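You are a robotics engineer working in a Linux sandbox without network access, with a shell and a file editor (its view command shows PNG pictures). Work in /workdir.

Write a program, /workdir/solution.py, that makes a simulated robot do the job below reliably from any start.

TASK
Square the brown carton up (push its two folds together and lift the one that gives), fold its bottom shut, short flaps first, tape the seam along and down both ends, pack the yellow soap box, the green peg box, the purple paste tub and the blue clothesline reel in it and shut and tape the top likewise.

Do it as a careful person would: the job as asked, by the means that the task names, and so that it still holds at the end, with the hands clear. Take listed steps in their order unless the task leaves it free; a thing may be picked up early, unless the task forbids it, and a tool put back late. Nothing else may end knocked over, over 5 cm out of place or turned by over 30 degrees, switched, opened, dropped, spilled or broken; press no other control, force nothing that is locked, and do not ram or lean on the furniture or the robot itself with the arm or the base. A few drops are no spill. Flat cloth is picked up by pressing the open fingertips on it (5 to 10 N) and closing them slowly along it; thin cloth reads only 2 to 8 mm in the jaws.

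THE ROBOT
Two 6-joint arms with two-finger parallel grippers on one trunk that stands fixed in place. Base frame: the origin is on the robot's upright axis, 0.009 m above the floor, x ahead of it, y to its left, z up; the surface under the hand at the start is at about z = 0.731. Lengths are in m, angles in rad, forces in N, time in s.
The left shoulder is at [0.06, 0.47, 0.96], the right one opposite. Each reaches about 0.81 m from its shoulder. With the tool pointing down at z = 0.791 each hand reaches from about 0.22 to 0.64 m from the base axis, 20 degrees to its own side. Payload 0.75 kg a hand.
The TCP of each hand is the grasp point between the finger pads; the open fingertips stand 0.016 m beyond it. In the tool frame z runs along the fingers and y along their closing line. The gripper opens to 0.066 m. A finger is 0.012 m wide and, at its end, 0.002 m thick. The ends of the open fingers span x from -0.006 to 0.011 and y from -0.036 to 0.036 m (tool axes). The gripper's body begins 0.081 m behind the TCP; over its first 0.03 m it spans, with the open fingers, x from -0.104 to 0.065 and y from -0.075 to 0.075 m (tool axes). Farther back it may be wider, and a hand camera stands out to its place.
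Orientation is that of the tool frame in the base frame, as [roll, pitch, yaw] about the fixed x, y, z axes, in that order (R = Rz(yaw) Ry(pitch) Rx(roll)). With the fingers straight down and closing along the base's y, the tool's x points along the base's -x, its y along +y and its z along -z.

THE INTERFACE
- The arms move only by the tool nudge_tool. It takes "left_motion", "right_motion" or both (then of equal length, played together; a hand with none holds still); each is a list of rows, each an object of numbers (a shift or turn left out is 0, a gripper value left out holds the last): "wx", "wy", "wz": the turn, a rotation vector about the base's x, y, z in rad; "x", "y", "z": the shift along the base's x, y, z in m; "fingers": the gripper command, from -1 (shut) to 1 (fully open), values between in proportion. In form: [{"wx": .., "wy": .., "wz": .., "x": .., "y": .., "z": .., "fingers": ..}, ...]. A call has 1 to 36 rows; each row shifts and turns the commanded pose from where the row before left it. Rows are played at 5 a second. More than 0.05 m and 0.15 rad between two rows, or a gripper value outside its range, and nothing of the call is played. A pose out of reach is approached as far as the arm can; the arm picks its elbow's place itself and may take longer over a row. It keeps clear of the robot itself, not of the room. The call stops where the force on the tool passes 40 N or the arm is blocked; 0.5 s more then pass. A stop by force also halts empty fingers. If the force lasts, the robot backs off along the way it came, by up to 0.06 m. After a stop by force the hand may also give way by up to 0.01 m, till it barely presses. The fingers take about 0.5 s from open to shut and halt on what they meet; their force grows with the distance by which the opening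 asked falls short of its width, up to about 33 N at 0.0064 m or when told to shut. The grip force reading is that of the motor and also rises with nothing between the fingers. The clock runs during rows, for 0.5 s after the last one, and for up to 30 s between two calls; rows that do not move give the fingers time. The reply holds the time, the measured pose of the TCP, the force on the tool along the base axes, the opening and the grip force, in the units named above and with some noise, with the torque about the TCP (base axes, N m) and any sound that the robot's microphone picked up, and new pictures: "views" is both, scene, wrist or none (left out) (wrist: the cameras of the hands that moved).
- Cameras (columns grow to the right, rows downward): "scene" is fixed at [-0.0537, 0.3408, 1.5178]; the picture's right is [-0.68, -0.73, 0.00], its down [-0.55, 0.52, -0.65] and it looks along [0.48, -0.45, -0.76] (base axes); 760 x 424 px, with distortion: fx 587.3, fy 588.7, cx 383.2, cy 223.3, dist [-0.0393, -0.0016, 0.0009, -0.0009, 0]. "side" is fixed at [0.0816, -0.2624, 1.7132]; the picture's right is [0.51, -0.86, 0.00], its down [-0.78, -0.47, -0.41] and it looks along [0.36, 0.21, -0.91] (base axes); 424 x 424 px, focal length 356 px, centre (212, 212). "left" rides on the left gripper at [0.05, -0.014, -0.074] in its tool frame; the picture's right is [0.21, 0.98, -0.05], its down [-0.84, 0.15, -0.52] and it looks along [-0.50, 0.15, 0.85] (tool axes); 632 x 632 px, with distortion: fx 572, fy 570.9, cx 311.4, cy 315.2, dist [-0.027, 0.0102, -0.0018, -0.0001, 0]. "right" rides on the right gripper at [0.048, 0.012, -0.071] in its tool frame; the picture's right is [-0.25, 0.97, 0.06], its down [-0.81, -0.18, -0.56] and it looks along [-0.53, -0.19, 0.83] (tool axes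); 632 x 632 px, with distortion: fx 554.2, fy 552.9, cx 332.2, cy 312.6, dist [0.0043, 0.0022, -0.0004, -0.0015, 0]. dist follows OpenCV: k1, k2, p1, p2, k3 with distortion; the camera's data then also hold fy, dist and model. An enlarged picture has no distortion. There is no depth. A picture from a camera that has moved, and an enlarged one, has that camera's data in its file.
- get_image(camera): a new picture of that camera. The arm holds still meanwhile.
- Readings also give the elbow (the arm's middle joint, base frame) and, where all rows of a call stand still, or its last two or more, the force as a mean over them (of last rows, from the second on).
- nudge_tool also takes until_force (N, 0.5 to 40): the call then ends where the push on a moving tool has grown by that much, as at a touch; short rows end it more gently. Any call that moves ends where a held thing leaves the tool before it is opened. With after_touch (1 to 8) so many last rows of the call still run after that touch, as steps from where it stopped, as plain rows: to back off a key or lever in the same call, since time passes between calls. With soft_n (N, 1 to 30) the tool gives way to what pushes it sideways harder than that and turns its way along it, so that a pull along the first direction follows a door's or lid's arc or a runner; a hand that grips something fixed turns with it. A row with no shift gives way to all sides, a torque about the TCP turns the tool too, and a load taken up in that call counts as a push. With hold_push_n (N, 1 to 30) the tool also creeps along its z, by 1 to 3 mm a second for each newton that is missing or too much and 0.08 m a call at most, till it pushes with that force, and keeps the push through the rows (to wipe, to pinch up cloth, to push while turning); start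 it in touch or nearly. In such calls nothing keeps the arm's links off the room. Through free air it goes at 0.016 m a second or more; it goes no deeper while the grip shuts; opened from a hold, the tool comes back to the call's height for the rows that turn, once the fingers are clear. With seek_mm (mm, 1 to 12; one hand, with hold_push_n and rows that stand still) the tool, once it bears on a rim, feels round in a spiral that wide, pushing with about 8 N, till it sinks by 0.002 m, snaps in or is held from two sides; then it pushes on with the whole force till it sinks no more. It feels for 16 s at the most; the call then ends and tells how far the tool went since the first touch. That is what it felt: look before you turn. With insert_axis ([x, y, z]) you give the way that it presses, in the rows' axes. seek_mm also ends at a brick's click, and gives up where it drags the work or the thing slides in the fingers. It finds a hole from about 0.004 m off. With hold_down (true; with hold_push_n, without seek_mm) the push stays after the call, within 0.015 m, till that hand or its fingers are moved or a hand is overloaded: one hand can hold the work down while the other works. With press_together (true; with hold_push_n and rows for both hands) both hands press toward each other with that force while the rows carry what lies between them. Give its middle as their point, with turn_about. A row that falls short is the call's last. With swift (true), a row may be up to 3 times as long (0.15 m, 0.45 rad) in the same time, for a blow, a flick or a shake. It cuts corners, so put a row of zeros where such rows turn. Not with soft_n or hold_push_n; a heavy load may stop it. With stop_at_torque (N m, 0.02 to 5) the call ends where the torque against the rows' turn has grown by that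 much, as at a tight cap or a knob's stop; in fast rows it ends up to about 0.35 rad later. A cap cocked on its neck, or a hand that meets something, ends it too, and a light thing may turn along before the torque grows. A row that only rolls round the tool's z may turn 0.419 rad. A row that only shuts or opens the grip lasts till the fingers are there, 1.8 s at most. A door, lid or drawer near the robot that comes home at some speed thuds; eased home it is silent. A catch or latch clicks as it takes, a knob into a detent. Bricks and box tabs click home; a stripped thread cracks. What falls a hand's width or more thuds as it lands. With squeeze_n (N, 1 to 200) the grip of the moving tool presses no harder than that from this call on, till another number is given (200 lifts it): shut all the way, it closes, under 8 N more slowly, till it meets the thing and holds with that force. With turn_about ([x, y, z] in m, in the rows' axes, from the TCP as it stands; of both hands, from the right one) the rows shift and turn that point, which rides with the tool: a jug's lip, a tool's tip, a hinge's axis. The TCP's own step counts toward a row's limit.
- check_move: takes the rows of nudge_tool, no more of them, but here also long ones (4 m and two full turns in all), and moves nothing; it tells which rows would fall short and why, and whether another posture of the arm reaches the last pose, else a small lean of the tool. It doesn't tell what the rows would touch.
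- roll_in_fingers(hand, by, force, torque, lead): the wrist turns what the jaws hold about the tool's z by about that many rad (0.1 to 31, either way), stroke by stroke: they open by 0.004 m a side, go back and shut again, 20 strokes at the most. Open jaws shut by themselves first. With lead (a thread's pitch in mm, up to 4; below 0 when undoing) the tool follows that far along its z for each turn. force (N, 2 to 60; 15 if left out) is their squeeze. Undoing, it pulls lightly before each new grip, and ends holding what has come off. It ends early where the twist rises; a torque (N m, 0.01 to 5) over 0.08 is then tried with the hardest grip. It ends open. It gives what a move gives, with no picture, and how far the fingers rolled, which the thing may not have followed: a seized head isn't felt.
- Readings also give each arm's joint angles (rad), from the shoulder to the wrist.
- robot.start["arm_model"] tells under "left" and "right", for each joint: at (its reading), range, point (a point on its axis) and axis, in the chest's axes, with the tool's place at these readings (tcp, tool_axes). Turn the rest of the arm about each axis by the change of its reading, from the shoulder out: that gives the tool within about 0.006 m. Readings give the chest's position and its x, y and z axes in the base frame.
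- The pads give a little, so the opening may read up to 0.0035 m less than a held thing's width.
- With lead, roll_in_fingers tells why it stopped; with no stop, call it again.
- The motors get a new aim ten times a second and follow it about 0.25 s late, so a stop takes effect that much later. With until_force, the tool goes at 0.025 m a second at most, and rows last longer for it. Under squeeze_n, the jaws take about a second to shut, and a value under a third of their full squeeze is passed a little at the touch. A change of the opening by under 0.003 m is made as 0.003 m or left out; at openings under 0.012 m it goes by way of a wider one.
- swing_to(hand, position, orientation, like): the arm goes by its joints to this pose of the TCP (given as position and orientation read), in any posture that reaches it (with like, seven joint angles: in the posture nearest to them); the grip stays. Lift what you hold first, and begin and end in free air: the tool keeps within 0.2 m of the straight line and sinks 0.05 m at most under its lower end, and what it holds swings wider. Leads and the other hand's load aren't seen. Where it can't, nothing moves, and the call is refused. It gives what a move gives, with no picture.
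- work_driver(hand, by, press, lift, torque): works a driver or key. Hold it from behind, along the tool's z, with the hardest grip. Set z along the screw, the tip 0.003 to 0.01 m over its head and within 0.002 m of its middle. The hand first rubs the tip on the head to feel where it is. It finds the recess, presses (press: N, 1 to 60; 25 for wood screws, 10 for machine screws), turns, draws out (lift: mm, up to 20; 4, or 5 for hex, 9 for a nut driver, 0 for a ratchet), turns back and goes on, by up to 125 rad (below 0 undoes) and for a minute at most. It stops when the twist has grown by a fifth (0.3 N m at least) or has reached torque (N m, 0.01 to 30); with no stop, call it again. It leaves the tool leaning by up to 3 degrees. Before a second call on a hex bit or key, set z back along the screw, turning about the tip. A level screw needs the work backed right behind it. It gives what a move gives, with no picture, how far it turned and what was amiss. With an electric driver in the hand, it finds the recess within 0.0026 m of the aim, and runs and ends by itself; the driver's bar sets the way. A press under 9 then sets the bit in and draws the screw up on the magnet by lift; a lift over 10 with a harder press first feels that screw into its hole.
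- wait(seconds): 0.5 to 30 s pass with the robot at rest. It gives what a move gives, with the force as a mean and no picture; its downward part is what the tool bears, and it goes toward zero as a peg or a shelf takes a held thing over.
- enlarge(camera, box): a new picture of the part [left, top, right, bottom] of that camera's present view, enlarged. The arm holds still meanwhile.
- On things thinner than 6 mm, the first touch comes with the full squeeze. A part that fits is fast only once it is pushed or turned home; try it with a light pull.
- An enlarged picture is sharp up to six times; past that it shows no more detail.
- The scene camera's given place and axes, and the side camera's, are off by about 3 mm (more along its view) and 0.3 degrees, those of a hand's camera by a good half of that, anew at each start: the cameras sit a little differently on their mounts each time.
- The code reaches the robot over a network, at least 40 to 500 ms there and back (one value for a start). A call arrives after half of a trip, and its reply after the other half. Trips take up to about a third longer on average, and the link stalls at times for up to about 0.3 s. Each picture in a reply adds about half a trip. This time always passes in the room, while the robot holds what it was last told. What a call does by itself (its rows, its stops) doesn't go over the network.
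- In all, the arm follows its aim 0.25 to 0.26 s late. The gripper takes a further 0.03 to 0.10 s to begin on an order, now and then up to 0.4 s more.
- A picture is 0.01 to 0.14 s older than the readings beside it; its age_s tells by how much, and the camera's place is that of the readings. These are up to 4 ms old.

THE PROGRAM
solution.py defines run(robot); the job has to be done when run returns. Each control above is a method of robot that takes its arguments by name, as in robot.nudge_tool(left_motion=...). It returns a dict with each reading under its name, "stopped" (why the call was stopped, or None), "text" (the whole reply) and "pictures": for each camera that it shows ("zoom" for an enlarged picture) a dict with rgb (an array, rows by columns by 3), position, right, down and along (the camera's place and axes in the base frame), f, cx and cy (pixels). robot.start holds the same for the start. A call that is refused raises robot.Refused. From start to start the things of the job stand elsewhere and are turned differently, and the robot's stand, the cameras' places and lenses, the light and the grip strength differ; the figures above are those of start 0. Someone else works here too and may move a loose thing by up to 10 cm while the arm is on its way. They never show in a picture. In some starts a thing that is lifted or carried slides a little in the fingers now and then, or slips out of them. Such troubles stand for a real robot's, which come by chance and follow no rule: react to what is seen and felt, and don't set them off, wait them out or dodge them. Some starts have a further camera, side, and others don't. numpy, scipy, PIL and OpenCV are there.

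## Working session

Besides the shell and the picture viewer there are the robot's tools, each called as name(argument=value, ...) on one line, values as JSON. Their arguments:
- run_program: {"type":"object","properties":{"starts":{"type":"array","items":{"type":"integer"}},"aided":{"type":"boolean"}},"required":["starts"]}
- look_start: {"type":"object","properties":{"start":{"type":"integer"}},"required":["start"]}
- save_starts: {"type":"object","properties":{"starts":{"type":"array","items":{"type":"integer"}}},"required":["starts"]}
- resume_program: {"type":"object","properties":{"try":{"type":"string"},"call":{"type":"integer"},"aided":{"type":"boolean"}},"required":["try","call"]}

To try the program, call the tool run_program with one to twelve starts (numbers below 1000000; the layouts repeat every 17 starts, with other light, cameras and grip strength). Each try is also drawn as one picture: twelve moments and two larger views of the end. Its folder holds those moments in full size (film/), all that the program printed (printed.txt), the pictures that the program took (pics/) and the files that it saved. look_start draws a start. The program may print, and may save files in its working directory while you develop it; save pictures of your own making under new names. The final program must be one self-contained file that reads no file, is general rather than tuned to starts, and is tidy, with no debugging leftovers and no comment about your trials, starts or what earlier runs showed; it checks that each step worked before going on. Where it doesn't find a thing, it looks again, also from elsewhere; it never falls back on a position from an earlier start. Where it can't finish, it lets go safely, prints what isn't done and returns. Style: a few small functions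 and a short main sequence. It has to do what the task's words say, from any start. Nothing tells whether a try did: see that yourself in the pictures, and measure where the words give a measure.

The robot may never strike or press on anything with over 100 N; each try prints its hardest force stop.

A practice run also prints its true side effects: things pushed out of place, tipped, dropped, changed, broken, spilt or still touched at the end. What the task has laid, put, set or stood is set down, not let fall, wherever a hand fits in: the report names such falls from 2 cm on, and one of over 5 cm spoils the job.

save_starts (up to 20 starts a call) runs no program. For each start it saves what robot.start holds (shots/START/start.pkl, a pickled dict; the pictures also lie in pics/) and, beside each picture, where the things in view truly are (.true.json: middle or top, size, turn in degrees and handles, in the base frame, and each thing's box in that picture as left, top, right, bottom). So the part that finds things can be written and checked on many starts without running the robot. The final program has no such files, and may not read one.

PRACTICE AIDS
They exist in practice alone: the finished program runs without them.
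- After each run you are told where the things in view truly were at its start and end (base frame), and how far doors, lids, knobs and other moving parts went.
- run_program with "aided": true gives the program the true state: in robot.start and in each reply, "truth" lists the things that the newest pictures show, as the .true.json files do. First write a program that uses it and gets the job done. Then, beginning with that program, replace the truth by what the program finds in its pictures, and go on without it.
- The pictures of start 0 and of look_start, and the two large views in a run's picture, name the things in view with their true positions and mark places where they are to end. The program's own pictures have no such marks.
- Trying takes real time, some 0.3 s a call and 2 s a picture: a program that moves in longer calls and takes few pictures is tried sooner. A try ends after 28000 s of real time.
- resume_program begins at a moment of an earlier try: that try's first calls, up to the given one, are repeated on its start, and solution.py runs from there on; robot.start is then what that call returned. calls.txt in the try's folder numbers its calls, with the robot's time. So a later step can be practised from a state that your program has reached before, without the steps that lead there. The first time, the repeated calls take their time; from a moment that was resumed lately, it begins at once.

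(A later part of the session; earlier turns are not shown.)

run_program(starts=[69,70,71,73,75,76,82,83,85,89,91,98], aided=true)

```text
start 69: the program ran to its end; ended at 1629 s after 976 calls; force stops 0; side effects: none; picture: runs/130_start69/film.png
truly, at the start (base frame, m): brown carton middle [0.456, -0.069, 0.745], turned -94.0 degrees; yellow soap box middle [0.467, 0.218, 0.772], turned -117.0 degrees; brown carton inside top [0.412, -0.065, 0.832], turned -94.0 degrees; green peg box middle [0.539, 0.202, 0.774], turned 79.0 degrees; purple paste tub middle [0.64, 0.15, 0.775], turned 51.0 degrees; blue clothesline reel middle [0.657, 0.239, 0.774], turned 52.0 degrees; brown carton front bottom flap middle [0.363, -0.062, 0.745], turned to 0.0 degrees (shut 90.0, open 0.0); brown carton left bottom flap middle [0.369, -0.027, 0.752], turned to 0.0 degrees (shut 90.0, open 0.0); brown carton back bottom flap middle [0.35, -0.231, 0.755], turned to 0.0 degrees (shut 90.0, open 0.0); brown carton right bottom flap middle [0.351, -0.267, 0.748], turned to -0.0 degrees (shut 90.0, open 0.0); brown carton left wall middle [0.459, -0.034, 0.752], turned to 2.0 degrees (shut 90.0, open 0.0); brown carton back wall middle [0.444, -0.238, 0.755], turned to 178.0 degrees (shut 90.0, open 0.0); goods board middle [0.554, 0.219, 0.749], turned -96.0 degrees; brown carton right wall middle [0.441, -0.273, 0.748], turned to 2.0 degrees (shut 90.0, open 0.0); brown carton left top flap middle [0.548, -0.04, 0.752], turned to 0.0 degrees (shut 90.0, open 0.0); brown carton front top flap middle [0.55, -0.076, 0.745], turned to 0.0 degrees (shut 90.0, open 0.0)
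truly, at the end (base frame, m): brown carton middle [0.483, -0.202, 0.795], turned -72.0 degrees; brown carton right wall middle [0.438, -0.346, 0.795], turned to 89.2 degrees (shut 90.0, open 0.0); brown carton left wall middle [0.363, -0.114, 0.795], turned to 89.2 degrees (shut 90.0, open 0.0); red tape gun middle [0.54, -0.491, 0.772], turned 68.0 degrees; brown carton right top flap middle [0.424, -0.305, 0.84], turned to 92.9 degrees (shut 90.0, open 0.0); brown carton left top flap middle [0.377, -0.155, 0.842], turned to 90.0 degrees (shut 90.0, open 0.0); brown carton right bottom flap middle [0.424, -0.305, 0.749], turned to 89.7 degrees (shut 90.0, open 0.0); brown carton back wall middle [0.318, -0.258, 0.795], turned to 90.8 degrees (shut 90.0, open 0.0); brown carton back top flap middle [0.359, -0.245, 0.846], turned to 90.2 degrees (shut 90.0, open 0.0); brown carton left bottom flap middle [0.377, -0.155, 0.749], turned to 89.7 degrees (shut 90.0, open 0.0); brown carton back bottom flap middle [0.359, -0.245, 0.745], turned to 90.0 degrees (shut 90.0, open 0.0); goods board middle [0.554, 0.219, 0.749], turned -96.0 degrees; brown carton front top flap middle [0.442, -0.216, 0.846], turned to 90.3 degrees (shut 90.0, open 0.0); brown carton front bottom flap middle [0.442, -0.216, 0.745], turned to 90.0 degrees (shut 90.0, open 0.0)
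truly, parts that move: brown carton front bottom flap turns from 90 (shut) to 0 (open) degrees: 0 at the start, 0 to 90.3 on the way, 90 at the end; brown carton left bottom flap turns from 90 (shut) to 0 (open) degrees: 0 at the start, 0 to 103.2 on the way, 89.7 at the end; brown carton back bottom flap turns from 90 (shut) to 0 (open) degrees: 0 at the start, -11.8 to 90.3 on the way, 90 at the end; brown carton right bottom flap turns from 90 (shut) to 0 (open) degrees: -0 at the start, -0 to 155.6 on the way, 89.7 at the end; brown carton left wall turns from 90 (shut) to 0 (open) degrees: 2 at the start, 2 to 135 on the way, 89.2 at the end; brown carton back wall turns from 90 (shut) to 0 (open) degrees: 178 at the start, 45 to 178 on the way, 90.8 at the end; brown carton right wall turns from 90 (shut) to 0 (open) degrees: 2 at the start, 2 to 135 on the way, 89.2 at the end; brown carton left top flap turns from 90 (shut) to 0 (open) degrees: 0 at the start, 0 to 90 on the way, 90 at the end

start 70: the program ran to its end; ended at 1703 s after 942 calls; force stops 0; side effects: none; picture: runs/130_start70/film.png
truly, at the start (base frame, m): brown carton middle [0.428, -0.156, 0.75], turned -88.0 degrees; yellow soap box middle [0.361, 0.157, 0.778], turned 102.0 degrees; brown carton inside top [0.384, -0.157, 0.837], turned -88.0 degrees; green peg box middle [0.445, 0.143, 0.78], turned -70.0 degrees; purple paste tub middle [0.524, 0.208, 0.782], turned -58.0 degrees; blue clothesline reel middle [0.53, 0.122, 0.78], turned -150.0 degrees; brown carton left bottom flap middle [0.337, -0.124, 0.757], turned to 0.0 degrees (shut 90.0, open 0.0); brown carton front bottom flap middle [0.335, -0.159, 0.75], turned to 0.0 degrees (shut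 90.0, open 0.0); brown carton left wall middle [0.427, -0.12, 0.757], turned to 2.0 degrees (shut 90.0, open 0.0); goods board middle [0.456, 0.161, 0.755], turned -80.0 degrees; brown carton back bottom flap middle [0.341, -0.329, 0.76], turned to 0.0 degrees (shut 90.0, open 0.0); brown carton back wall middle [0.435, -0.325, 0.76], turned to 178.0 degrees (shut 90.0, open 0.0); brown carton left top flap middle [0.517, -0.117, 0.757], turned to 0.0 degrees (shut 90.0, open 0.0); brown carton front top flap middle [0.522, -0.152, 0.75], turned to 0.0 degrees (shut 90.0, open 0.0); brown carton back top flap middle [0.529, -0.322, 0.76], turned to 0.0 degrees (shut 90.0, open 0.0); carton leaflet middle [0.746, -0.265, 0.881], turned -82.0 degrees
truly, at the end (base frame, m): brown carton middle [0.484, -0.202, 0.801], turned -73.0 degrees; goods board middle [0.456, 0.161, 0.755], turned -80.0 degrees; brown carton right top flap middle [0.424, -0.306, 0.845], turned to 93.6 degrees (shut 90.0, open 0.0); brown carton right wall middle [0.438, -0.346, 0.801], turned to 88.0 degrees (shut 90.0, open 0.0); red tape gun middle [0.486, -0.589, 0.777], turned -40.0 degrees; brown carton left wall middle [0.366, -0.113, 0.801], turned to 88.0 degrees (shut 90.0, open 0.0); brown carton left top flap middle [0.381, -0.154, 0.848], turned to 90.0 degrees (shut 90.0, open 0.0); brown carton back top flap middle [0.361, -0.245, 0.851], turned to 90.2 degrees (shut 90.0, open 0.0); brown carton back wall middle [0.32, -0.258, 0.801], turned to 92.0 degrees (shut 90.0, open 0.0); brown carton right bottom flap middle [0.424, -0.305, 0.754], turned to 89.7 degrees (shut 90.0, open 0.0); brown carton front top flap middle [0.443, -0.214, 0.851], turned to 90.3 degrees (shut 90.0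, open 0.0)
truly, parts that move: brown carton left bottom flap turns from 90 (shut) to 0 (open) degrees: 0 at the start, 0 to 101.5 on the way, 89.7 at the end; brown carton front bottom flap turns from 90 (shut) to 0 (open) degrees: 0 at the start, 0 to 90.3 on the way, 90 at the end; brown carton left wall turns from 90 (shut) to 0 (open) degrees: 2 at the start, 2 to 134.5 on the way, 88 at the end; brown carton back bottom flap turns from 90 (shut) to 0 (open) degrees: 0 at the start, -12 to 90.3 on the way, 90 at the end; brown carton back wall turns from 90 (shut) to 0 (open) degrees: 178 at the start, 45.5 to 178 on the way, 92 at the end; brown carton left top flap turns from 90 (shut) to 0 (open) degrees: 0 at the start, 0 to 99.1 on the way, 90 at the end; brown carton front top flap turns from 90 (shut) to 0 (open) degrees: 0 at the start, -1.2 to 90.3 on the way, 90.3 at the end; brown carton back top flap turns from 90 (shut) to 0 (open) degrees: 0 at the start, -4.3 to 90.3 on the way, 90.2 at the end

start 71: the program ran to its end; ended at 1696 s after 921 calls; force stops 0; side effects: none; picture: runs/130_start71/film.png
truly, at the start (base frame, m): brown carton middle [0.41, -0.124, 0.737], turned -92.0 degrees; yellow soap box middle [0.619, 0.153, 0.765], turned -93.0 degrees; brown carton inside top [0.365, -0.122, 0.823], turned -92.0 degrees; green peg box middle [0.537, 0.202, 0.767], turned -78.0 degrees; purple paste tub middle [0.446, 0.25, 0.766], turned -120.0 degrees; blue clothesline reel middle [0.455, 0.144, 0.764], turned -168.0 degrees; brown carton left bottom flap middle [0.321, -0.085, 0.744], turned to 0.0 degrees (shut 90.0, open 0.0); brown carton front bottom flap middle [0.316, -0.12, 0.737], turned to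 0.0 degrees (shut 90.0, open 0.0); brown carton left wall middle [0.411, -0.089, 0.744], turned to 2.0 degrees (shut 90.0, open 0.0); brown carton left top flap middle [0.501, -0.092, 0.744], turned to 0.0 degrees (shut 90.0, open 0.0); brown carton back bottom flap middle [0.31, -0.29, 0.746], turned to 0.0 degrees (shut 90.0, open 0.0); goods board middle [0.535, 0.187, 0.741], turned 83.0 degrees; brown carton front top flap middle [0.504, -0.127, 0.737], turned to 0.0 degrees (shut 90.0, open 0.0); brown carton back wall middle [0.403, -0.294, 0.746], turned to 178.0 degrees (shut 90.0, open 0.0); brown carton right bottom flap middle [0.312, -0.325, 0.74], turned to -0.0 degrees (shut 90.0, open 0.0); brown carton right wall middle [0.402, -0.329, 0.74], turned to 2.0 degrees (shut 90.0, open 0.0)
truly, at the end (base frame, m): brown carton middle [0.501, -0.178, 0.787], turned -72.0 degrees; red tape gun middle [0.495, -0.526, 0.764], turned 48.0 degrees; brown carton right wall middle [0.456, -0.323, 0.787], turned to 87.8 degrees (shut 90.0, open 0.0); brown carton left wall middle [0.382, -0.091, 0.787], turned to 87.8 degrees (shut 90.0, open 0.0); brown carton left top flap middle [0.396, -0.132, 0.834], turned to 90.0 degrees (shut 90.0, open 0.0); brown carton right top flap middle [0.442, -0.283, 0.831], turned to 94.4 degrees (shut 90.0, open 0.0); brown carton right bottom flap middle [0.442, -0.283, 0.74], turned to 89.7 degrees (shut 90.0, open 0.0); brown carton back wall middle [0.337, -0.237, 0.787], turned to 92.2 degrees (shut 90.0, open 0.0); brown carton back top flap middle [0.378, -0.224, 0.838], turned to 90.2 degrees (shut 90.0, open 0.0); brown carton back bottom flap middle [0.378, -0.224, 0.737], turned to 90.0 degrees (shut 90.0, open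 0.0); brown carton front top flap middle [0.46, -0.191, 0.838], turned to 90.3 degrees (shut 90.0, open 0.0); goods board middle [0.535, 0.187, 0.741], turned 83.0 degrees; brown carton front bottom flap middle [0.46, -0.191, 0.737], turned to 90.0 degrees (shut 90.0, open 0.0)
truly, parts that move: brown carton left bottom flap turns from 90 (shut) to 0 (open) degrees: 0 at the start, 0 to 99.8 on the way, 89.7 at the end; brown carton front bottom flap turns from 90 (shut) to 0 (open) degrees: 0 at the start, 0 to 90.3 on the way, 90 at the end; brown carton left wall turns from 90 (shut) to 0 (open) degrees: 2 at the start, 2 to 134.4 on the way, 87.8 at the end; brown carton left top flap turns from 90 (shut) to 0 (open) degrees: 0 at the start, 0 to 96.4 on the way, 90 at the end; brown carton back bottom flap turns from 90 (shut) to 0 (open) degrees: 0 at the start, -12 to 90.3 on the way, 90 at the end; brown carton front top flap turns from 90 (shut) to 0 (open) degrees: 0 at the start, -1.2 to 90.3 on the way, 90.3 at the end; brown carton back wall turns from 90 (shut) to 0 (open) degrees: 178 at the start, 45.6 to 178 on the way, 92.2 at the end; brown carton right bottom flap turns from 90 (shut) to 0 (open) degrees: -0 at the start, -0 to 153.3 on the way, 89.7 at the end

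start 73: the program ran to its end; ended at 1615 s after 909 calls; force stops 0; side effects: none; picture: runs/130_start73/film.png
truly, at the start (base frame, m): brown carton middle [0.429, -0.085, 0.744], turned -92.0 degrees; yellow soap box middle [0.455, 0.213, 0.772], turned 85.0 degrees; brown carton inside top [0.385, -0.084, 0.831], turned -92.0 degrees; green peg box middle [0.558, 0.206, 0.774], turned -37.0 degrees; purple paste tub middle [0.629, 0.265, 0.774], turned 51.0 degrees; blue clothesline reel middle [0.656, 0.163, 0.774], turned 21.0 degrees; brown carton left bottom flap middle [0.341, -0.047, 0.751], turned to 0.0 degrees (shut 90.0, open 0.0); brown carton front bottom flap middle [0.336, -0.082, 0.744], turned to 0.0 degrees (shut 90.0, open 0.0); brown carton left wall middle [0.431, -0.05, 0.751], turned to 2.0 degrees (shut 90.0, open 0.0); brown carton left top flap middle [0.52, -0.054, 0.751], turned to 0.0 degrees (shut 90.0, open 0.0); brown carton back bottom flap middle [0.329, -0.252, 0.754], turned to 0.0 degrees (shut 90.0, open 0.0); goods board middle [0.553, 0.207, 0.749], turned -85.0 degrees; brown carton front top flap middle [0.523, -0.089, 0.744], turned to 0.0 degrees (shut 90.0, open 0.0); brown carton back wall middle [0.423, -0.255, 0.754], turned to 178.0 degrees (shut 90.0, open 0.0); brown carton right bottom flap middle [0.332, -0.287, 0.747], turned to -0.0 degrees (shut 90.0, open 0.0); brown carton right wall middle [0.422, -0.291, 0.747], turned to 2.0 degrees (shut 90.0, open 0.0)
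truly, at the end (base frame, m): brown carton middle [0.474, -0.21, 0.795], turned -71.0 degrees; brown carton right top flap middle [0.418, -0.315, 0.839], turned to 93.3 degrees (shut 90.0, open 0.0); brown carton left wall middle [0.353, -0.125, 0.795], turned to 88.4 degrees (shut 90.0, open 0.0); red tape gun middle [0.47, -0.502, 0.771], turned -27.0 degrees; brown carton left top flap middle [0.368, -0.166, 0.842], turned to 90.0 degrees (shut 90.0, open 0.0); brown carton right wall middle [0.433, -0.355, 0.795], turned to 88.4 degrees (shut 90.0, open 0.0); brown carton back top flap middle [0.353, -0.257, 0.845], turned to 90.2 degrees (shut 90.0, open 0.0); brown carton front top flap middle [0.434, -0.224, 0.845], turned to 90.3 degrees (shut 90.0, open 0.0); brown carton right bottom flap middle [0.418, -0.315, 0.748], turned to 89.7 degrees (shut 90.0, open 0.0); brown carton back wall middle [0.312, -0.271, 0.795], turned to 91.6 degrees (shut 90.0, open 0.0); goods board middle [0.553, 0.207, 0.749], turned -85.0 degrees
truly, parts that move: brown carton left bottom flap turns from 90 (shut) to 0 (open) degrees: 0 at the start, 0 to 102.5 on the way, 89.7 at the end; brown carton front bottom flap turns from 90 (shut) to 0 (open) degrees: 0 at the start, 0 to 90.3 on the way, 90 at the end; brown carton left wall turns from 90 (shut) to 0 (open) degrees: 2 at the start, 2 to 134.7 on the way, 88.4 at the end; brown carton left top flap turns from 90 (shut) to 0 (open) degrees: 0 at the start, -0.3 to 90 on the way, 90 at the end; brown carton back bottom flap turns from 90 (shut) to 0 (open) degrees: 0 at the start, -12.5 to 90.3 on the way, 90 at the end; brown carton front top flap turns from 90 (shut) to 0 (open) degrees: 0 at the start, -0.3 to 90.3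 on the way, 90.3 at the end; brown carton back wall turns from 90 (shut) to 0 (open) degrees: 178 at the start, 45.3 to 178 on the way, 91.6 at the end; brown carton right bottom flap turns from 90 (shut) to 0 (open) degrees: -0 at the start, -0 to 155.1 on the way, 89.7 at the end

start 75: the program ran to its end; ended at 1640 s after 971 calls; force stops 0; side effects: none; picture: runs/130_start75/film.png
truly, at the start (base frame, m): brown carton middle [0.445, -0.163, 0.751], turned -79.0 degrees; yellow soap box middle [0.453, 0.132, 0.78], turned 91.0 degrees; brown carton inside top [0.401, -0.172, 0.838], turned -79.0 degrees; green peg box middle [0.56, 0.113, 0.782], turned -79.0 degrees; purple paste tub middle [0.648, 0.16, 0.782], turned 83.0 degrees; blue clothesline reel middle [0.649, 0.08, 0.781], turned 25.0 degrees; brown carton left bottom flap middle [0.35, -0.146, 0.758], turned to 0.0 degrees (shut 90.0, open 0.0); brown carton front bottom flap middle [0.353, -0.181, 0.751], turned to 0.0 degrees (shut 90.0, open 0.0); brown carton left wall middle [0.438, -0.129, 0.758], turned to 2.0 degrees (shut 90.0, open 0.0); brown carton back bottom flap middle [0.385, -0.348, 0.761], turned to 0.0 degrees (shut 90.0, open 0.0); brown carton left top flap middle [0.527, -0.112, 0.758], turned to 0.0 degrees (shut 90.0, open 0.0); brown carton front top flap middle [0.537, -0.146, 0.751], turned to 0.0 degrees (shut 90.0, open 0.0); brown carton back wall middle [0.477, -0.33, 0.761], turned to 178.0 degrees (shut 90.0, open 0.0); brown carton back top flap middle [0.569, -0.312, 0.761], turned to 0.0 degrees (shut 90.0, open 0.0)
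truly, at the end (base frame, m): brown carton middle [0.468, -0.204, 0.802], turned -74.0 degrees; green peg box middle [0.406, -0.158, 0.776], turned 107.0 degrees; brown carton right top flap middle [0.406, -0.307, 0.845], turned to 94.8 degrees (shut 90.0, open 0.0); brown carton left wall middle [0.351, -0.114, 0.802], turned to 88.0 degrees (shut 90.0, open 0.0); goods board middle [0.555, 0.128, 0.756], turned -91.0 degrees; brown carton right wall middle [0.42, -0.348, 0.802], turned to 88.0 degrees (shut 90.0, open 0.0); brown carton left top flap middle [0.365, -0.155, 0.849], turned to 90.0 degrees (shut 90.0, open 0.0); brown carton back top flap middle [0.344, -0.246, 0.852], turned to 90.2 degrees (shut 90.0, open 0.0); red tape gun middle [0.522, -0.586, 0.778], turned 38.0 degrees; brown carton back wall middle [0.303, -0.258, 0.802], turned to 92.0 degrees (shut 90.0, open 0.0); brown carton front top flap middle [0.427, -0.216, 0.852], turned to 90.3 degrees (shut 90.0, open 0.0); brown carton right bottom flap middle [0.406, -0.307, 0.755], turned to 89.7 degrees (shut 90.0, open 0.0)
truly, parts that move: brown carton left bottom flap turns from 90 (shut) to 0 (open) degrees: 0 at the start, 0 to 102.5 on the way, 89.7 at the end; brown carton front bottom flap turns from 90 (shut) to 0 (open) degrees: 0 at the start, 0 to 90.3 on the way, 90 at the end; brown carton left wall turns from 90 (shut) to 0 (open) degrees: 2 at the start, 2 to 134.6 on the way, 88 at the end; brown carton back bottom flap turns from 90 (shut) to 0 (open) degrees: 0 at the start, -11.9 to 90.3 on the way, 90 at the end; brown carton left top flap turns from 90 (shut) to 0 (open) degrees: 0 at the start, 0 to 98.8 on the way, 90 at the end; brown carton front top flap turns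 from 90 (shut) to 0 (open) degrees: 0 at the start, -1.4 to 90.3 on the way, 90.3 at the end; brown carton back wall turns from 90 (shut) to 0 (open) degrees: 178 at the start, 45.4 to 178 on the way, 92 at the end; brown carton back top flap turns from 90 (shut) to 0 (open) degrees: 0 at the start, -1.5 to 90.3 on the way, 90.2 at the end
!! 410 a thing has slipped out of the fingers ['pack:183', 'put_in:165', 'hand_over:141', 'pick:78', 'move:346', 'play:54', 'play:319']
!! 639 a thing has slipped out of the fingers ['pack:183', 'put_in:165', 'hand_over:141', 'pick:78', 'move:346', 'play:54', 'play:319']

start 76: the program ran to its end; ended at 1715 s after 941 calls; force stops 1, the hardest at 45 N; side effects: none; picture: runs/130_start76/film.png
truly, at the start (base frame, m): brown carton middle [0.357, -0.05, 0.742], turned -83.0 degrees; yellow soap box middle [0.432, 0.212, 0.769], turned 99.0 degrees; brown carton inside top [0.313, -0.055, 0.829], turned -83.0 degrees; green peg box middle [0.508, 0.22, 0.771], turned -67.0 degrees; purple paste tub middle [0.353, 0.178, 0.771], turned 96.0 degrees; blue clothesline reel middle [0.348, 0.305, 0.77], turned 179.0 degrees; goods board middle [0.438, 0.227, 0.746], turned 84.0 degrees; brown carton left bottom flap middle [0.264, -0.026, 0.749], turned to 0.0 degrees (shut 90.0, open 0.0); brown carton front bottom flap middle [0.264, -0.061, 0.742], turned to 0.0 degrees (shut 90.0, open 0.0); brown carton left wall middle [0.353, -0.015, 0.749], turned to 2.0 degrees (shut 90.0, open 0.0); brown carton back bottom flap middle [0.284, -0.23, 0.752], turned to 0.0 degrees (shut 90.0, open 0.0); brown carton back wall middle [0.377, -0.218, 0.752], turned to 178.0 degrees (shut 90.0, open 0.0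); brown carton left top flap middle [0.442, -0.004, 0.749], turned to 0.0 degrees (shut 90.0, open 0.0); brown carton front top flap middle [0.45, -0.039, 0.742], turned to 0.0 degrees (shut 90.0, open 0.0); brown carton back top flap middle [0.47, -0.207, 0.752], turned to 0.0 degrees (shut 90.0, open 0.0); carton leaflet middle [0.714, 0.027, 0.873], turned -84.0 degrees
truly, at the end (base frame, m): brown carton middle [0.478, -0.191, 0.793], turned -73.0 degrees; red tape gun middle [0.455, -0.499, 0.77], turned 23.0 degrees; brown carton left wall middle [0.361, -0.101, 0.793], turned to 89.1 degrees (shut 90.0, open 0.0); brown carton right top flap middle [0.418, -0.293, 0.839], turned to 90.6 degrees (shut 90.0, open 0.0); brown carton right wall middle [0.43, -0.334, 0.793], turned to 89.1 degrees (shut 90.0, open 0.0); goods board middle [0.438, 0.227, 0.746], turned 84.0 degrees; brown carton left top flap middle [0.374, -0.142, 0.84], turned to 90.0 degrees (shut 90.0, open 0.0); brown carton back top flap middle [0.354, -0.231, 0.844], turned to 90.2 degrees (shut 90.0, open 0.0); brown carton back wall middle [0.313, -0.243, 0.793], turned to 90.9 degrees (shut 90.0, open 0.0); brown carton right bottom flap middle [0.418, -0.293, 0.746], turned to 89.7 degrees (shut 90.0, open 0.0); brown carton left bottom flap middle [0.374, -0.142, 0.746], turned to 89.7 degrees (shut 90.0, open 0.0); brown carton front top flap middle [0.437, -0.204, 0.843], turned to 90.2 degrees (shut 90.0, open 0.0); brown carton back bottom flap middle [0.354, -0.231, 0.742], turned to 90.0 degrees (shut 90.0, open 0.0); brown carton front bottom flap middle [0.437, -0.204, 0.742], turned to 90.0 degrees (shut 90.0, open 0.0)
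truly, parts that move: brown carton left bottom flap turns from 90 (shut) to 0 (open) degrees: 0 at the start, 0 to 99.5 on the way, 89.7 at the end; brown carton front bottom flap turns from 90 (shut) to 0 (open) degrees: 0 at the start, -0.4 to 90.3 on the way, 90 at the end; brown carton left wall turns from 90 (shut) to 0 (open) degrees: 2 at the start, 2 to 134.8 on the way, 89.1 at the end; brown carton back bottom flap turns from 90 (shut) to 0 (open) degrees: 0 at the start, -10.3 to 90.3 on the way, 90 at the end; brown carton back wall turns from 90 (shut) to 0 (open) degrees: 178 at the start, 45.2 to 178 on the way, 90.9 at the end; brown carton left top flap turns from 90 (shut) to 0 (open) degrees: 0 at the start, 0 to 92.9 on the way, 90 at the end; brown carton front top flap turns from 90 (shut) to 0 (open) degrees: 0 at the start, -0.6 to 90.3 on the way, 90.2 at the end; brown carton back top flap turns from 90 (shut) to 0 (open) degrees: 0 at the start, -2.4 to 90.3 on the way, 90.2 at the end

start 82: the program ran to its end; ended at 1539 s after 925 calls; force stops 0; side effects: none; picture: runs/130_start82/film.png
truly, at the start (base frame, m): brown carton middle [0.424, -0.091, 0.75], turned -76.0 degrees; yellow soap box middle [0.492, 0.22, 0.778], turned 116.0 degrees; brown carton inside top [0.381, -0.101, 0.836], turned -76.0 degrees; green peg box middle [0.425, 0.171, 0.78], turned -67.0 degrees; purple paste tub middle [0.576, 0.173, 0.779], turned 35.0 degrees; blue clothesline reel middle [0.567, 0.254, 0.778], turned 1.0 degrees; brown carton left bottom flap middle [0.328, -0.077, 0.756], turned to 0.0 degrees (shut 90.0, open 0.0); brown carton front bottom flap middle [0.333, -0.112, 0.75], turned to 0.0 degrees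 (shut 90.0, open 0.0); brown carton left wall middle [0.416, -0.056, 0.756], turned to 2.0 degrees (shut 90.0, open 0.0); brown carton back bottom flap middle [0.372, -0.278, 0.759], turned to 0.0 degrees (shut 90.0, open 0.0); brown carton back wall middle [0.464, -0.256, 0.759], turned to 178.0 degrees (shut 90.0, open 0.0); brown carton left top flap middle [0.503, -0.035, 0.756], turned to 0.0 degrees (shut 90.0, open 0.0); brown carton front top flap middle [0.515, -0.069, 0.75], turned to 0.0 degrees (shut 90.0, open 0.0); brown carton right bottom flap middle [0.384, -0.311, 0.753], turned to -0.0 degrees (shut 90.0, open 0.0); brown carton right wall middle [0.472, -0.29, 0.753], turned to 2.0 degrees (shut 90.0, open 0.0); goods board middle [0.507, 0.202, 0.754], turned -69.0 degrees
truly, at the end (base frame, m): brown carton middle [0.478, -0.201, 0.8], turned -73.0 degrees; brown carton right wall middle [0.432, -0.346, 0.8], turned to 87.9 degrees (shut 90.0, open 0.0); brown carton left wall middle [0.36, -0.113, 0.8], turned to 87.9 degrees (shut 90.0, open 0.0); brown carton left top flap middle [0.374, -0.154, 0.847], turned to 90.0 degrees (shut 90.0, open 0.0); brown carton right top flap middle [0.418, -0.305, 0.843], turned to 94.8 degrees (shut 90.0, open 0.0); red tape gun middle [0.541, -0.499, 0.777], turned 31.0 degrees; brown carton right bottom flap middle [0.418, -0.305, 0.753], turned to 89.7 degrees (shut 90.0, open 0.0); brown carton back wall middle [0.314, -0.258, 0.8], turned to 92.1 degrees (shut 90.0, open 0.0); brown carton back top flap middle [0.355, -0.245, 0.851], turned to 90.2 degrees (shut 90.0, open 0.0); brown carton back bottom flap middle [0.355, -0.245, 0.75], turned to 90.0 degrees (shut 90.0, open 0.0); brown carton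 front top flap middle [0.436, -0.213, 0.851], turned to 90.2 degrees (shut 90.0, open 0.0); goods board middle [0.507, 0.202, 0.754], turned -69.0 degrees; brown carton front bottom flap middle [0.436, -0.213, 0.75], turned to 90.0 degrees (shut 90.0, open 0.0)
truly, parts that move: brown carton left bottom flap turns from 90 (shut) to 0 (open) degrees: 0 at the start, 0 to 102.9 on the way, 89.7 at the end; brown carton front bottom flap turns from 90 (shut) to 0 (open) degrees: 0 at the start, 0 to 90.3 on the way, 90 at the end; brown carton left wall turns from 90 (shut) to 0 (open) degrees: 2 at the start, 2 to 135 on the way, 87.9 at the end; brown carton back bottom flap turns from 90 (shut) to 0 (open) degrees: 0 at the start, -12.5 to 90.3 on the way, 90 at the end; brown carton back wall turns from 90 (shut) to 0 (open) degrees: 178 at the start, 45 to 178 on the way, 92.1 at the end; brown carton left top flap turns from 90 (shut) to 0 (open) degrees: 0 at the start, 0 to 103.2 on the way, 90 at the end; brown carton front top flap turns from 90 (shut) to 0 (open) degrees: 0 at the start, -0.1 to 90.3 on the way, 90.2 at the end; brown carton right bottom flap turns from 90 (shut) to 0 (open) degrees: -0 at the start, -0 to 155.2 on the way, 89.7 at the end

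start 83: the program ran to its end; ended at 1671 s after 948 calls; force stops 0; side effects: none; picture: runs/130_start83/film.png
truly, at the start (base frame, m): brown carton middle [0.375, -0.163, 0.741], turned -93.0 degrees; yellow soap box middle [0.276, 0.077, 0.768], turned 104.0 degrees; brown carton inside top [0.33, -0.161, 0.828], turned -93.0 degrees; green peg box middle [0.362, 0.127, 0.77], turned -40.0 degrees; purple paste tub middle [0.457, 0.09, 0.77], turned 47.0 degrees; blue clothesline reel middle [0.4, 0.178, 0.771], turned -71.0 degrees; goods board middle [0.36, 0.12, 0.746], turned -68.0 degrees; brown carton left wall middle [0.377, -0.128, 0.748], turned to 2.0 degrees (shut 90.0, open 0.0); brown carton left bottom flap middle [0.287, -0.124, 0.748], turned to 0.0 degrees (shut 90.0, open 0.0); brown carton front bottom flap middle [0.281, -0.159, 0.741], turned to 0.0 degrees (shut 90.0, open 0.0); brown carton left top flap middle [0.467, -0.133, 0.748], turned to 0.0 degrees (shut 90.0, open 0.0); brown carton front top flap middle [0.469, -0.168, 0.741], turned to 0.0 degrees (shut 90.0, open 0.0); brown carton back wall middle [0.366, -0.333, 0.751], turned to 178.0 degrees (shut 90.0, open 0.0); brown carton back bottom flap middle [0.273, -0.328, 0.751], turned to 0.0 degrees (shut 90.0, open 0.0); brown carton back top flap middle [0.46, -0.338, 0.751], turned to 0.0 degrees (shut 90.0, open 0.0); brown carton right bottom flap middle [0.275, -0.363, 0.744], turned to -0.0 degrees (shut 90.0, open 0.0)
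truly, at the end (base frame, m): brown carton middle [0.477, -0.197, 0.792], turned -71.0 degrees; red tape gun middle [0.422, -0.56, 0.768], turned 48.0 degrees; brown carton left top flap middle [0.371, -0.153, 0.839], turned to 90.0 degrees (shut 90.0, open 0.0); brown carton right top flap middle [0.421, -0.303, 0.834], turned to 95.6 degrees (shut 90.0, open 0.0); brown carton right wall middle [0.436, -0.343, 0.792], turned to 88.0 degrees (shut 90.0, open 0.0); brown carton left wall middle [0.356, -0.113, 0.792], turned to 88.0 degrees (shut 90.0, open 0.0); goods board middle [0.36, 0.12, 0.746], turned -68.0 degrees; brown carton back top flap middle [0.356, -0.245, 0.842], turned to 90.2 degrees (shut 90.0, open 0.0); brown carton back wall middle [0.315, -0.259, 0.792], turned to 92.0 degrees (shut 90.0, open 0.0); brown carton right bottom flap middle [0.421, -0.303, 0.745], turned to 89.7 degrees (shut 90.0, open 0.0); brown carton front top flap middle [0.436, -0.211, 0.842], turned to 90.2 degrees (shut 90.0, open 0.0)
truly, parts that move: brown carton left wall turns from 90 (shut) to 0 (open) degrees: 2 at the start, 2 to 134 on the way, 88 at the end; brown carton left bottom flap turns from 90 (shut) to 0 (open) degrees: 0 at the start, 0 to 102.3 on the way, 89.7 at the end; brown carton front bottom flap turns from 90 (shut) to 0 (open) degrees: 0 at the start, 0 to 90.3 on the way, 90 at the end; brown carton left top flap turns from 90 (shut) to 0 (open) degrees: 0 at the start, 0 to 101.5 on the way, 90 at the end; brown carton front top flap turns from 90 (shut) to 0 (open) degrees: 0 at the start, -0.8 to 90.3 on the way, 90.2 at the end; brown carton back wall turns from 90 (shut) to 0 (open) degrees: 178 at the start, 46 to 178 on the way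, 92 at the end; brown carton back bottom flap turns from 90 (shut) to 0 (open) degrees: 0 at the start, -10.8 to 90.3 on the way, 90 at the end; brown carton back top flap turns from 90 (shut) to 0 (open) degrees: 0 at the start, -0.3 to 90.3 on the way, 90.2 at the end
!! 553 the paste tub is not between the fingers ['pack:183', 'put_in:165', 'hand_over:141', 'pick:76']

start 85: the program ran to its end; ended at 1996 s after 1194 calls; force stops 0; side effects: none; picture: runs/130_start85/film.png
truly, at the start (base frame, m): brown carton middle [0.299, -0.134, 0.732], turned -88.0 degrees; yellow soap box middle [0.591, 0.132, 0.758], turned -82.0 degrees; brown carton inside top [0.255, -0.135, 0.819], turned -88.0 degrees; green peg box middle [0.493, 0.149, 0.76], turned -43.0 degrees; purple paste tub middle [0.4, 0.078, 0.762], turned 71.0 degrees; blue clothesline reel middle [0.38, 0.152, 0.761], turned 101.0 degrees; brown carton left wall middle [0.299, -0.099, 0.739], turned to 2.0 degrees (shut 90.0, open 0.0); brown carton left top flap middle [0.388, -0.097, 0.739], turned to 0.0 degrees (shut 90.0, open 0.0); brown carton front top flap middle [0.393, -0.132, 0.732], turned to 0.0 degrees (shut 90.0, open 0.0); brown carton left bottom flap middle [0.209, -0.102, 0.739], turned to 0.0 degrees (shut 90.0, open 0.0); brown carton front bottom flap middle [0.206, -0.137, 0.732], turned to 0.0 degrees (shut 90.0, open 0.0); brown carton back wall middle [0.304, -0.304, 0.742], turned to 178.0 degrees (shut 90.0, open 0.0); brown carton back top flap middle [0.398, -0.301, 0.742], turned to 0.0 degrees (shut 90.0, open 0.0); brown carton back bottom flap middle [0.21, -0.307, 0.742], turned to 0.0 degrees (shut 90.0, open 0.0); brown carton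 right wall middle [0.305, -0.339, 0.735], turned to 2.0 degrees (shut 90.0, open 0.0); brown carton right top flap middle [0.395, -0.337, 0.735], turned to -0.0 degrees (shut 90.0, open 0.0)
truly, at the end (base frame, m): brown carton middle [0.492, -0.181, 0.783], turned -72.0 degrees; red tape gun middle [0.369, -0.566, 0.76], turned 54.0 degrees; brown carton left wall middle [0.373, -0.094, 0.783], turned to 87.9 degrees (shut 90.0, open 0.0); brown carton left top flap middle [0.387, -0.135, 0.83], turned to 90.0 degrees (shut 90.0, open 0.0); goods board middle [0.486, 0.122, 0.736], turned 100.0 degrees; brown carton right wall middle [0.447, -0.326, 0.783], turned to 87.9 degrees (shut 90.0, open 0.0); brown carton back top flap middle [0.369, -0.226, 0.833], turned to 90.2 degrees (shut 90.0, open 0.0); brown carton front top flap middle [0.451, -0.194, 0.833], turned to 90.2 degrees (shut 90.0, open 0.0); brown carton right top flap middle [0.433, -0.286, 0.826], turned to 95.2 degrees (shut 90.0, open 0.0); brown carton back wall middle [0.328, -0.24, 0.783], turned to 92.1 degrees (shut 90.0, open 0.0); brown carton right bottom flap middle [0.433, -0.285, 0.736], turned to 89.7 degrees (shut 90.0, open 0.0); brown carton back bottom flap middle [0.369, -0.226, 0.732], turned to 90.0 degrees (shut 90.0, open 0.0); brown carton front bottom flap middle [0.451, -0.194, 0.732], turned to 90.0 degrees (shut 90.0, open 0.0)
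truly, parts that move: brown carton left wall turns from 90 (shut) to 0 (open) degrees: 2 at the start, 2 to 135 on the way, 87.9 at the end; brown carton left top flap turns from 90 (shut) to 0 (open) degrees: 0 at the start, 0 to 102.3 on the way, 90 at the end; brown carton front top flap turns from 90 (shut) to 0 (open) degrees: 0 at the start, -1.2 to 90.3 on the way, 90.2 at the end; brown carton left bottom flap turns from 90 (shut) to 0 (open) degrees: 0 at the start, 0 to 100.9 on the way, 89.7 at the end; brown carton front bottom flap turns from 90 (shut) to 0 (open) degrees: 0 at the start, 0 to 90.3 on the way, 90 at the end; brown carton back wall turns from 90 (shut) to 0 (open) degrees: 178 at the start, 45 to 178 on the way, 92.1 at the end; brown carton back top flap turns from 90 (shut) to 0 (open) degrees: 0 at the start, -0.7 to 90.3 on the way, 90.2 at the end; brown carton back bottom flap turns from 90 (shut) to 0 (open) degrees: 0 at the start, -9.9 to 90.3 on the way, 90 at the end
!! 644 a thing has slipped out of the fingers ['pack:183', 'put_in:165', 'hand_over:141', 'pick:78', 'move:346', 'play:54', 'play:319']
!! 1006 the tape has a gap ['tape_top:636', 'tape:531']

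start 89: the program ran to its end; ended at 1588 s after 960 calls; force stops 0; side effects: none; picture: runs/130_start89/film.png
truly, at the start (base frame, m): brown carton middle [0.425, -0.099, 0.738], turned -49.0 degrees; yellow soap box middle [0.351, 0.234, 0.766], turned 105.0 degrees; brown carton inside top [0.391, -0.128, 0.825], turned -49.0 degrees; green peg box middle [0.462, 0.274, 0.768], turned -63.0 degrees; purple paste tub middle [0.319, 0.146, 0.768], turned 121.0 degrees; blue clothesline reel middle [0.262, 0.195, 0.767], turned 159.0 degrees; goods board middle [0.37, 0.233, 0.742], turned 131.0 degrees; brown carton left bottom flap middle [0.334, -0.131, 0.745], turned to 0.0 degrees (shut 90.0, open 0.0); brown carton front bottom flap middle [0.354, -0.16, 0.738], turned to 0.0 degrees (shut 90.0, open 0.0); brown carton left wall middle [0.402, -0.072, 0.745], turned to 2.0 degrees (shut 90.0, open 0.0); brown carton back bottom flap middle [0.464, -0.289, 0.748], turned to 0.0 degrees (shut 90.0, open 0.0); brown carton back wall middle [0.536, -0.228, 0.748], turned to 178.0 degrees (shut 90.0, open 0.0); brown carton left top flap middle [0.47, -0.014, 0.745], turned to 0.0 degrees (shut 90.0, open 0.0); brown carton front top flap middle [0.496, -0.038, 0.738], turned to 0.0 degrees (shut 90.0, open 0.0); brown carton back top flap middle [0.607, -0.166, 0.748], turned to 0.0 degrees (shut 90.0, open 0.0); carton leaflet middle [0.723, 0.054, 0.869], turned -50.0 degrees
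truly, at the end (base frame, m): brown carton middle [0.5, -0.188, 0.789], turned -68.0 degrees; brown carton right top flap middle [0.448, -0.296, 0.833], turned to 93.1 degrees (shut 90.0, open 0.0); brown carton left wall middle [0.375, -0.109, 0.789], turned to 88.1 degrees (shut 90.0, open 0.0); brown carton right wall middle [0.465, -0.335, 0.789], turned to 88.1 degrees (shut 90.0, open 0.0); brown carton left top flap middle [0.392, -0.149, 0.836], turned to 90.0 degrees (shut 90.0, open 0.0); goods board middle [0.37, 0.233, 0.742], turned 131.0 degrees; brown carton back top flap middle [0.38, -0.241, 0.839], turned to 90.2 degrees (shut 90.0, open 0.0); brown carton back wall middle [0.34, -0.257, 0.789], turned to 91.9 degrees (shut 90.0, open 0.0); brown carton right bottom flap middle [0.448, -0.296, 0.742], turned to 89.7 degrees (shut 90.0, open 0.0); brown carton front top flap middle [0.459, -0.204, 0.839], turned to 90.2 degrees (shut 90.0, open 0.0)
truly, parts that move: brown carton left bottom flap turns from 90 (shut) to 0 (open) degrees: 0 at the start, 0 to 102.3 on the way, 89.7 at the end; brown carton front bottom flap turns from 90 (shut) to 0 (open) degrees: 0 at the start, 0 to 90.3 on the way, 90 at the end; brown carton left wall turns from 90 (shut) to 0 (open) degrees: 2 at the start, 2 to 135 on the way, 88.1 at the end; brown carton back bottom flap turns from 90 (shut) to 0 (open) degrees: 0 at the start, -11.2 to 90.3 on the way, 90 at the end; brown carton back wall turns from 90 (shut) to 0 (open) degrees: 178 at the start, 45 to 178 on the way, 91.9 at the end; brown carton left top flap turns from 90 (shut) to 0 (open) degrees: 0 at the start, 0 to 102.3 on the way, 90 at the end; brown carton front top flap turns from 90 (shut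) to 0 (open) degrees: 0 at the start, -1.4 to 90.3 on the way, 90.2 at the end; brown carton back top flap turns from 90 (shut) to 0 (open) degrees: 0 at the start, -1.2 to 90.3 on the way, 90.2 at the end

start 91: the program ran to its end; ended at 1924 s after 1046 calls; force stops 0; side effects: none; picture: runs/130_start91/film.png
truly, at the start (base frame, m): brown carton middle [0.413, 0.004, 0.74], turned -94.0 degrees; yellow soap box middle [0.679, 0.199, 0.767], turned 80.0 degrees; brown carton inside top [0.368, 0.007, 0.827], turned -94.0 degrees; green peg box middle [0.605, 0.246, 0.769], turned -109.0 degrees; purple paste tub middle [0.51, 0.189, 0.768], turned 122.0 degrees; blue clothesline reel middle [0.516, 0.292, 0.769], turned -163.0 degrees; brown carton back bottom flap middle [0.307, -0.159, 0.75], turned to 0.1 degrees (shut 90.0, open 0.0); brown carton back wall middle [0.401, -0.166, 0.75], turned to 178.0 degrees (shut 90.0, open 0.0); brown carton front bottom flap middle [0.319, 0.01, 0.74], turned to -0.1 degrees (shut 90.0, open 0.0); brown carton left bottom flap middle [0.326, 0.045, 0.747], turned to 0.1 degrees (shut 90.0, open 0.0); brown carton left wall middle [0.415, 0.039, 0.747], turned to 2.0 degrees (shut 90.0, open 0.0); brown carton back top flap middle [0.494, -0.172, 0.75], turned to 0.1 degrees (shut 90.0, open 0.0); brown carton front top flap middle [0.506, -0.003, 0.74], turned to -0.1 degrees (shut 90.0, open 0.0); brown carton left top flap middle [0.505, 0.032, 0.747], turned to 0.1 degrees (shut 90.0, open 0.0); goods board middle [0.602, 0.23, 0.744], turned 73.0 degrees; carton leaflet middle [0.714, -0.162, 0.871], turned -92.0 degrees
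truly, at the end (base frame, m): brown carton middle [0.482, -0.176, 0.791], turned -70.0 degrees; red tape gun middle [0.387, -0.516, 0.767], turned -34.0 degrees; brown carton right top flap middle [0.426, -0.28, 0.836], turned to 92.5 degrees (shut 90.0, open 0.0); brown carton right wall middle [0.441, -0.321, 0.791], turned to 89.2 degrees (shut 90.0, open 0.0); brown carton left wall middle [0.359, -0.091, 0.791], turned to 89.2 degrees (shut 90.0, open 0.0); brown carton left top flap middle [0.374, -0.132, 0.838], turned to 90.0 degrees (shut 90.0, open 0.0); brown carton back top flap middle [0.36, -0.222, 0.841], turned to 90.2 degrees (shut 90.0, open 0.0); brown carton back wall middle [0.319, -0.236, 0.791], turned to 90.8 degrees (shut 90.0, open 0.0); brown carton right bottom flap middle [0.426, -0.28, 0.744], turned to 89.7 degrees (shut 90.0, open 0.0); brown carton front top flap middle [0.441, -0.19, 0.841], turned to 90.2 degrees (shut 90.0, open 0.0); goods board middle [0.602, 0.23, 0.744], turned 73.0 degrees
truly, parts that move: brown carton back bottom flap turns from 90 (shut) to 0 (open) degrees: 0.1 at the start, -11.5 to 90.3 on the way, 90 at the end; brown carton back wall turns from 90 (shut) to 0 (open) degrees: 178 at the start, 45 to 178 on the way, 90.8 at the end; brown carton front bottom flap turns from 90 (shut) to 0 (open) degrees: -0.1 at the start, -0.1 to 90.3 on the way, 90 at the end; brown carton left bottom flap turns from 90 (shut) to 0 (open) degrees: 0.1 at the start, 0.1 to 97 on the way, 89.7 at the end; brown carton left wall turns from 90 (shut) to 0 (open) degrees: 2 at the start, 2 to 135 on the way, 89.2 at the end; brown carton back top flap turns from 90 (shut) to 0 (open) degrees: 0.1 at the start, -0.5 to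 90.3 on the way, 90.2 at the end; brown carton front top flap turns from 90 (shut) to 0 (open) degrees: -0.1 at the start, -0.1 to 90.3 on the way, 90.2 at the end; brown carton left top flap turns from 90 (shut) to 0 (open) degrees: 0.1 at the start, 0.1 to 97.4 on the way, 90 at the end
!! 865 the right hand cannot reach its work ['tape_top:636', 'tape:525', 'tape_seam:465', 'onward:450']
!! 902 a thing has slipped out of the fingers ['tape_top:636', 'tape:521', 'take_gun:375', 'move:346', 'play:54', 'play:319']

start 98: the program ran to its end; ended at 2296 s after 1070 calls; force stops 1, the hardest at 40 N; side effects: none; picture: runs/130_start98/film.png
truly, at the start (base frame, m): brown carton middle [0.332, -0.087, 0.745], turned -82.0 degrees; yellow soap box middle [0.321, 0.119, 0.772], turned -57.0 degrees; brown carton inside top [0.287, -0.093, 0.831], turned -82.0 degrees; green peg box middle [0.42, 0.136, 0.774], turned 101.0 degrees; purple paste tub middle [0.482, 0.2, 0.775], turned 125.0 degrees; blue clothesline reel middle [0.491, 0.125, 0.774], turned 16.0 degrees; brown carton back top flap middle [0.449, -0.241, 0.754], turned to 0.0 degrees (shut 90.0, open 0.0); brown carton back wall middle [0.356, -0.255, 0.754], turned to 178.0 degrees (shut 90.0, open 0.0); brown carton front top flap middle [0.424, -0.073, 0.745], turned to 0.0 degrees (shut 90.0, open 0.0); brown carton back bottom flap middle [0.263, -0.268, 0.754], turned to 0.0 degrees (shut 90.0, open 0.0); brown carton left top flap middle [0.416, -0.039, 0.751], turned to 0.0 degrees (shut 90.0, open 0.0); brown carton left wall middle [0.327, -0.052, 0.751], turned to 2.0 degrees (shut 90.0, open 0.0); carton leaflet middle [0.672, -0.161, 0.875], turned -84.0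 degrees; brown carton front bottom flap middle [0.239, -0.1, 0.745], turned to 0.0 degrees (shut 90.0, open 0.0); brown carton left bottom flap middle [0.238, -0.065, 0.751], turned to 0.0 degrees (shut 90.0, open 0.0); goods board middle [0.413, 0.154, 0.749], turned -78.0 degrees
truly, at the end (base frame, m): brown carton middle [0.484, -0.191, 0.795], turned -72.0 degrees; red tape gun middle [0.415, -0.526, 0.772], turned -49.0 degrees; brown carton right top flap middle [0.424, -0.295, 0.839], turned to 93.6 degrees (shut 90.0, open 0.0); brown carton right wall middle [0.438, -0.336, 0.795], turned to 88.5 degrees (shut 90.0, open 0.0); goods board middle [0.413, 0.155, 0.749], turned -78.0 degrees; brown carton left wall middle [0.365, -0.103, 0.795], turned to 88.5 degrees (shut 90.0, open 0.0); brown carton left top flap middle [0.379, -0.144, 0.842], turned to 90.0 degrees (shut 90.0, open 0.0); brown carton back top flap middle [0.361, -0.235, 0.846], turned to 90.2 degrees (shut 90.0, open 0.0); brown carton back wall middle [0.32, -0.248, 0.795], turned to 91.5 degrees (shut 90.0, open 0.0); brown carton right bottom flap middle [0.424, -0.295, 0.748], turned to 89.7 degrees (shut 90.0, open 0.0); brown carton front top flap middle [0.443, -0.204, 0.846], turned to 90.2 degrees (shut 90.0, open 0.0)
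truly, parts that move: brown carton back top flap turns from 90 (shut) to 0 (open) degrees: 0 at the start, -1.3 to 90.3 on the way, 90.2 at the end; brown carton back wall turns from 90 (shut) to 0 (open) degrees: 178 at the start, 45.5 to 178 on the way, 91.5 at the end; brown carton front top flap turns from 90 (shut) to 0 (open) degrees: 0 at the start, -1.2 to 90.3 on the way, 90.2 at the end; brown carton back bottom flap turns from 90 (shut) to 0 (open) degrees: 0 at the start, -10.3 to 90.3 on the way, 90 at the end; brown carton left top flap turns from 90 (shut) to 0 (open) degrees: 0 at the start, 0 to 101.3 on the way, 90 at the end; brown carton left wall turns from 90 (shut) to 0 (open) degrees: 2 at the start, 2 to 134.5 on the way, 88.5 at the end; brown carton front bottom flap turns from 90 (shut) to 0 (open) degrees: 0 at the start, -0.3 to 90.3 on the way, 90 at the end; brown carton left bottom flap turns from 90 (shut) to 0 (open) degrees: 0 at the start, 0 to 100.8 on the way, 89.7 at the end
```

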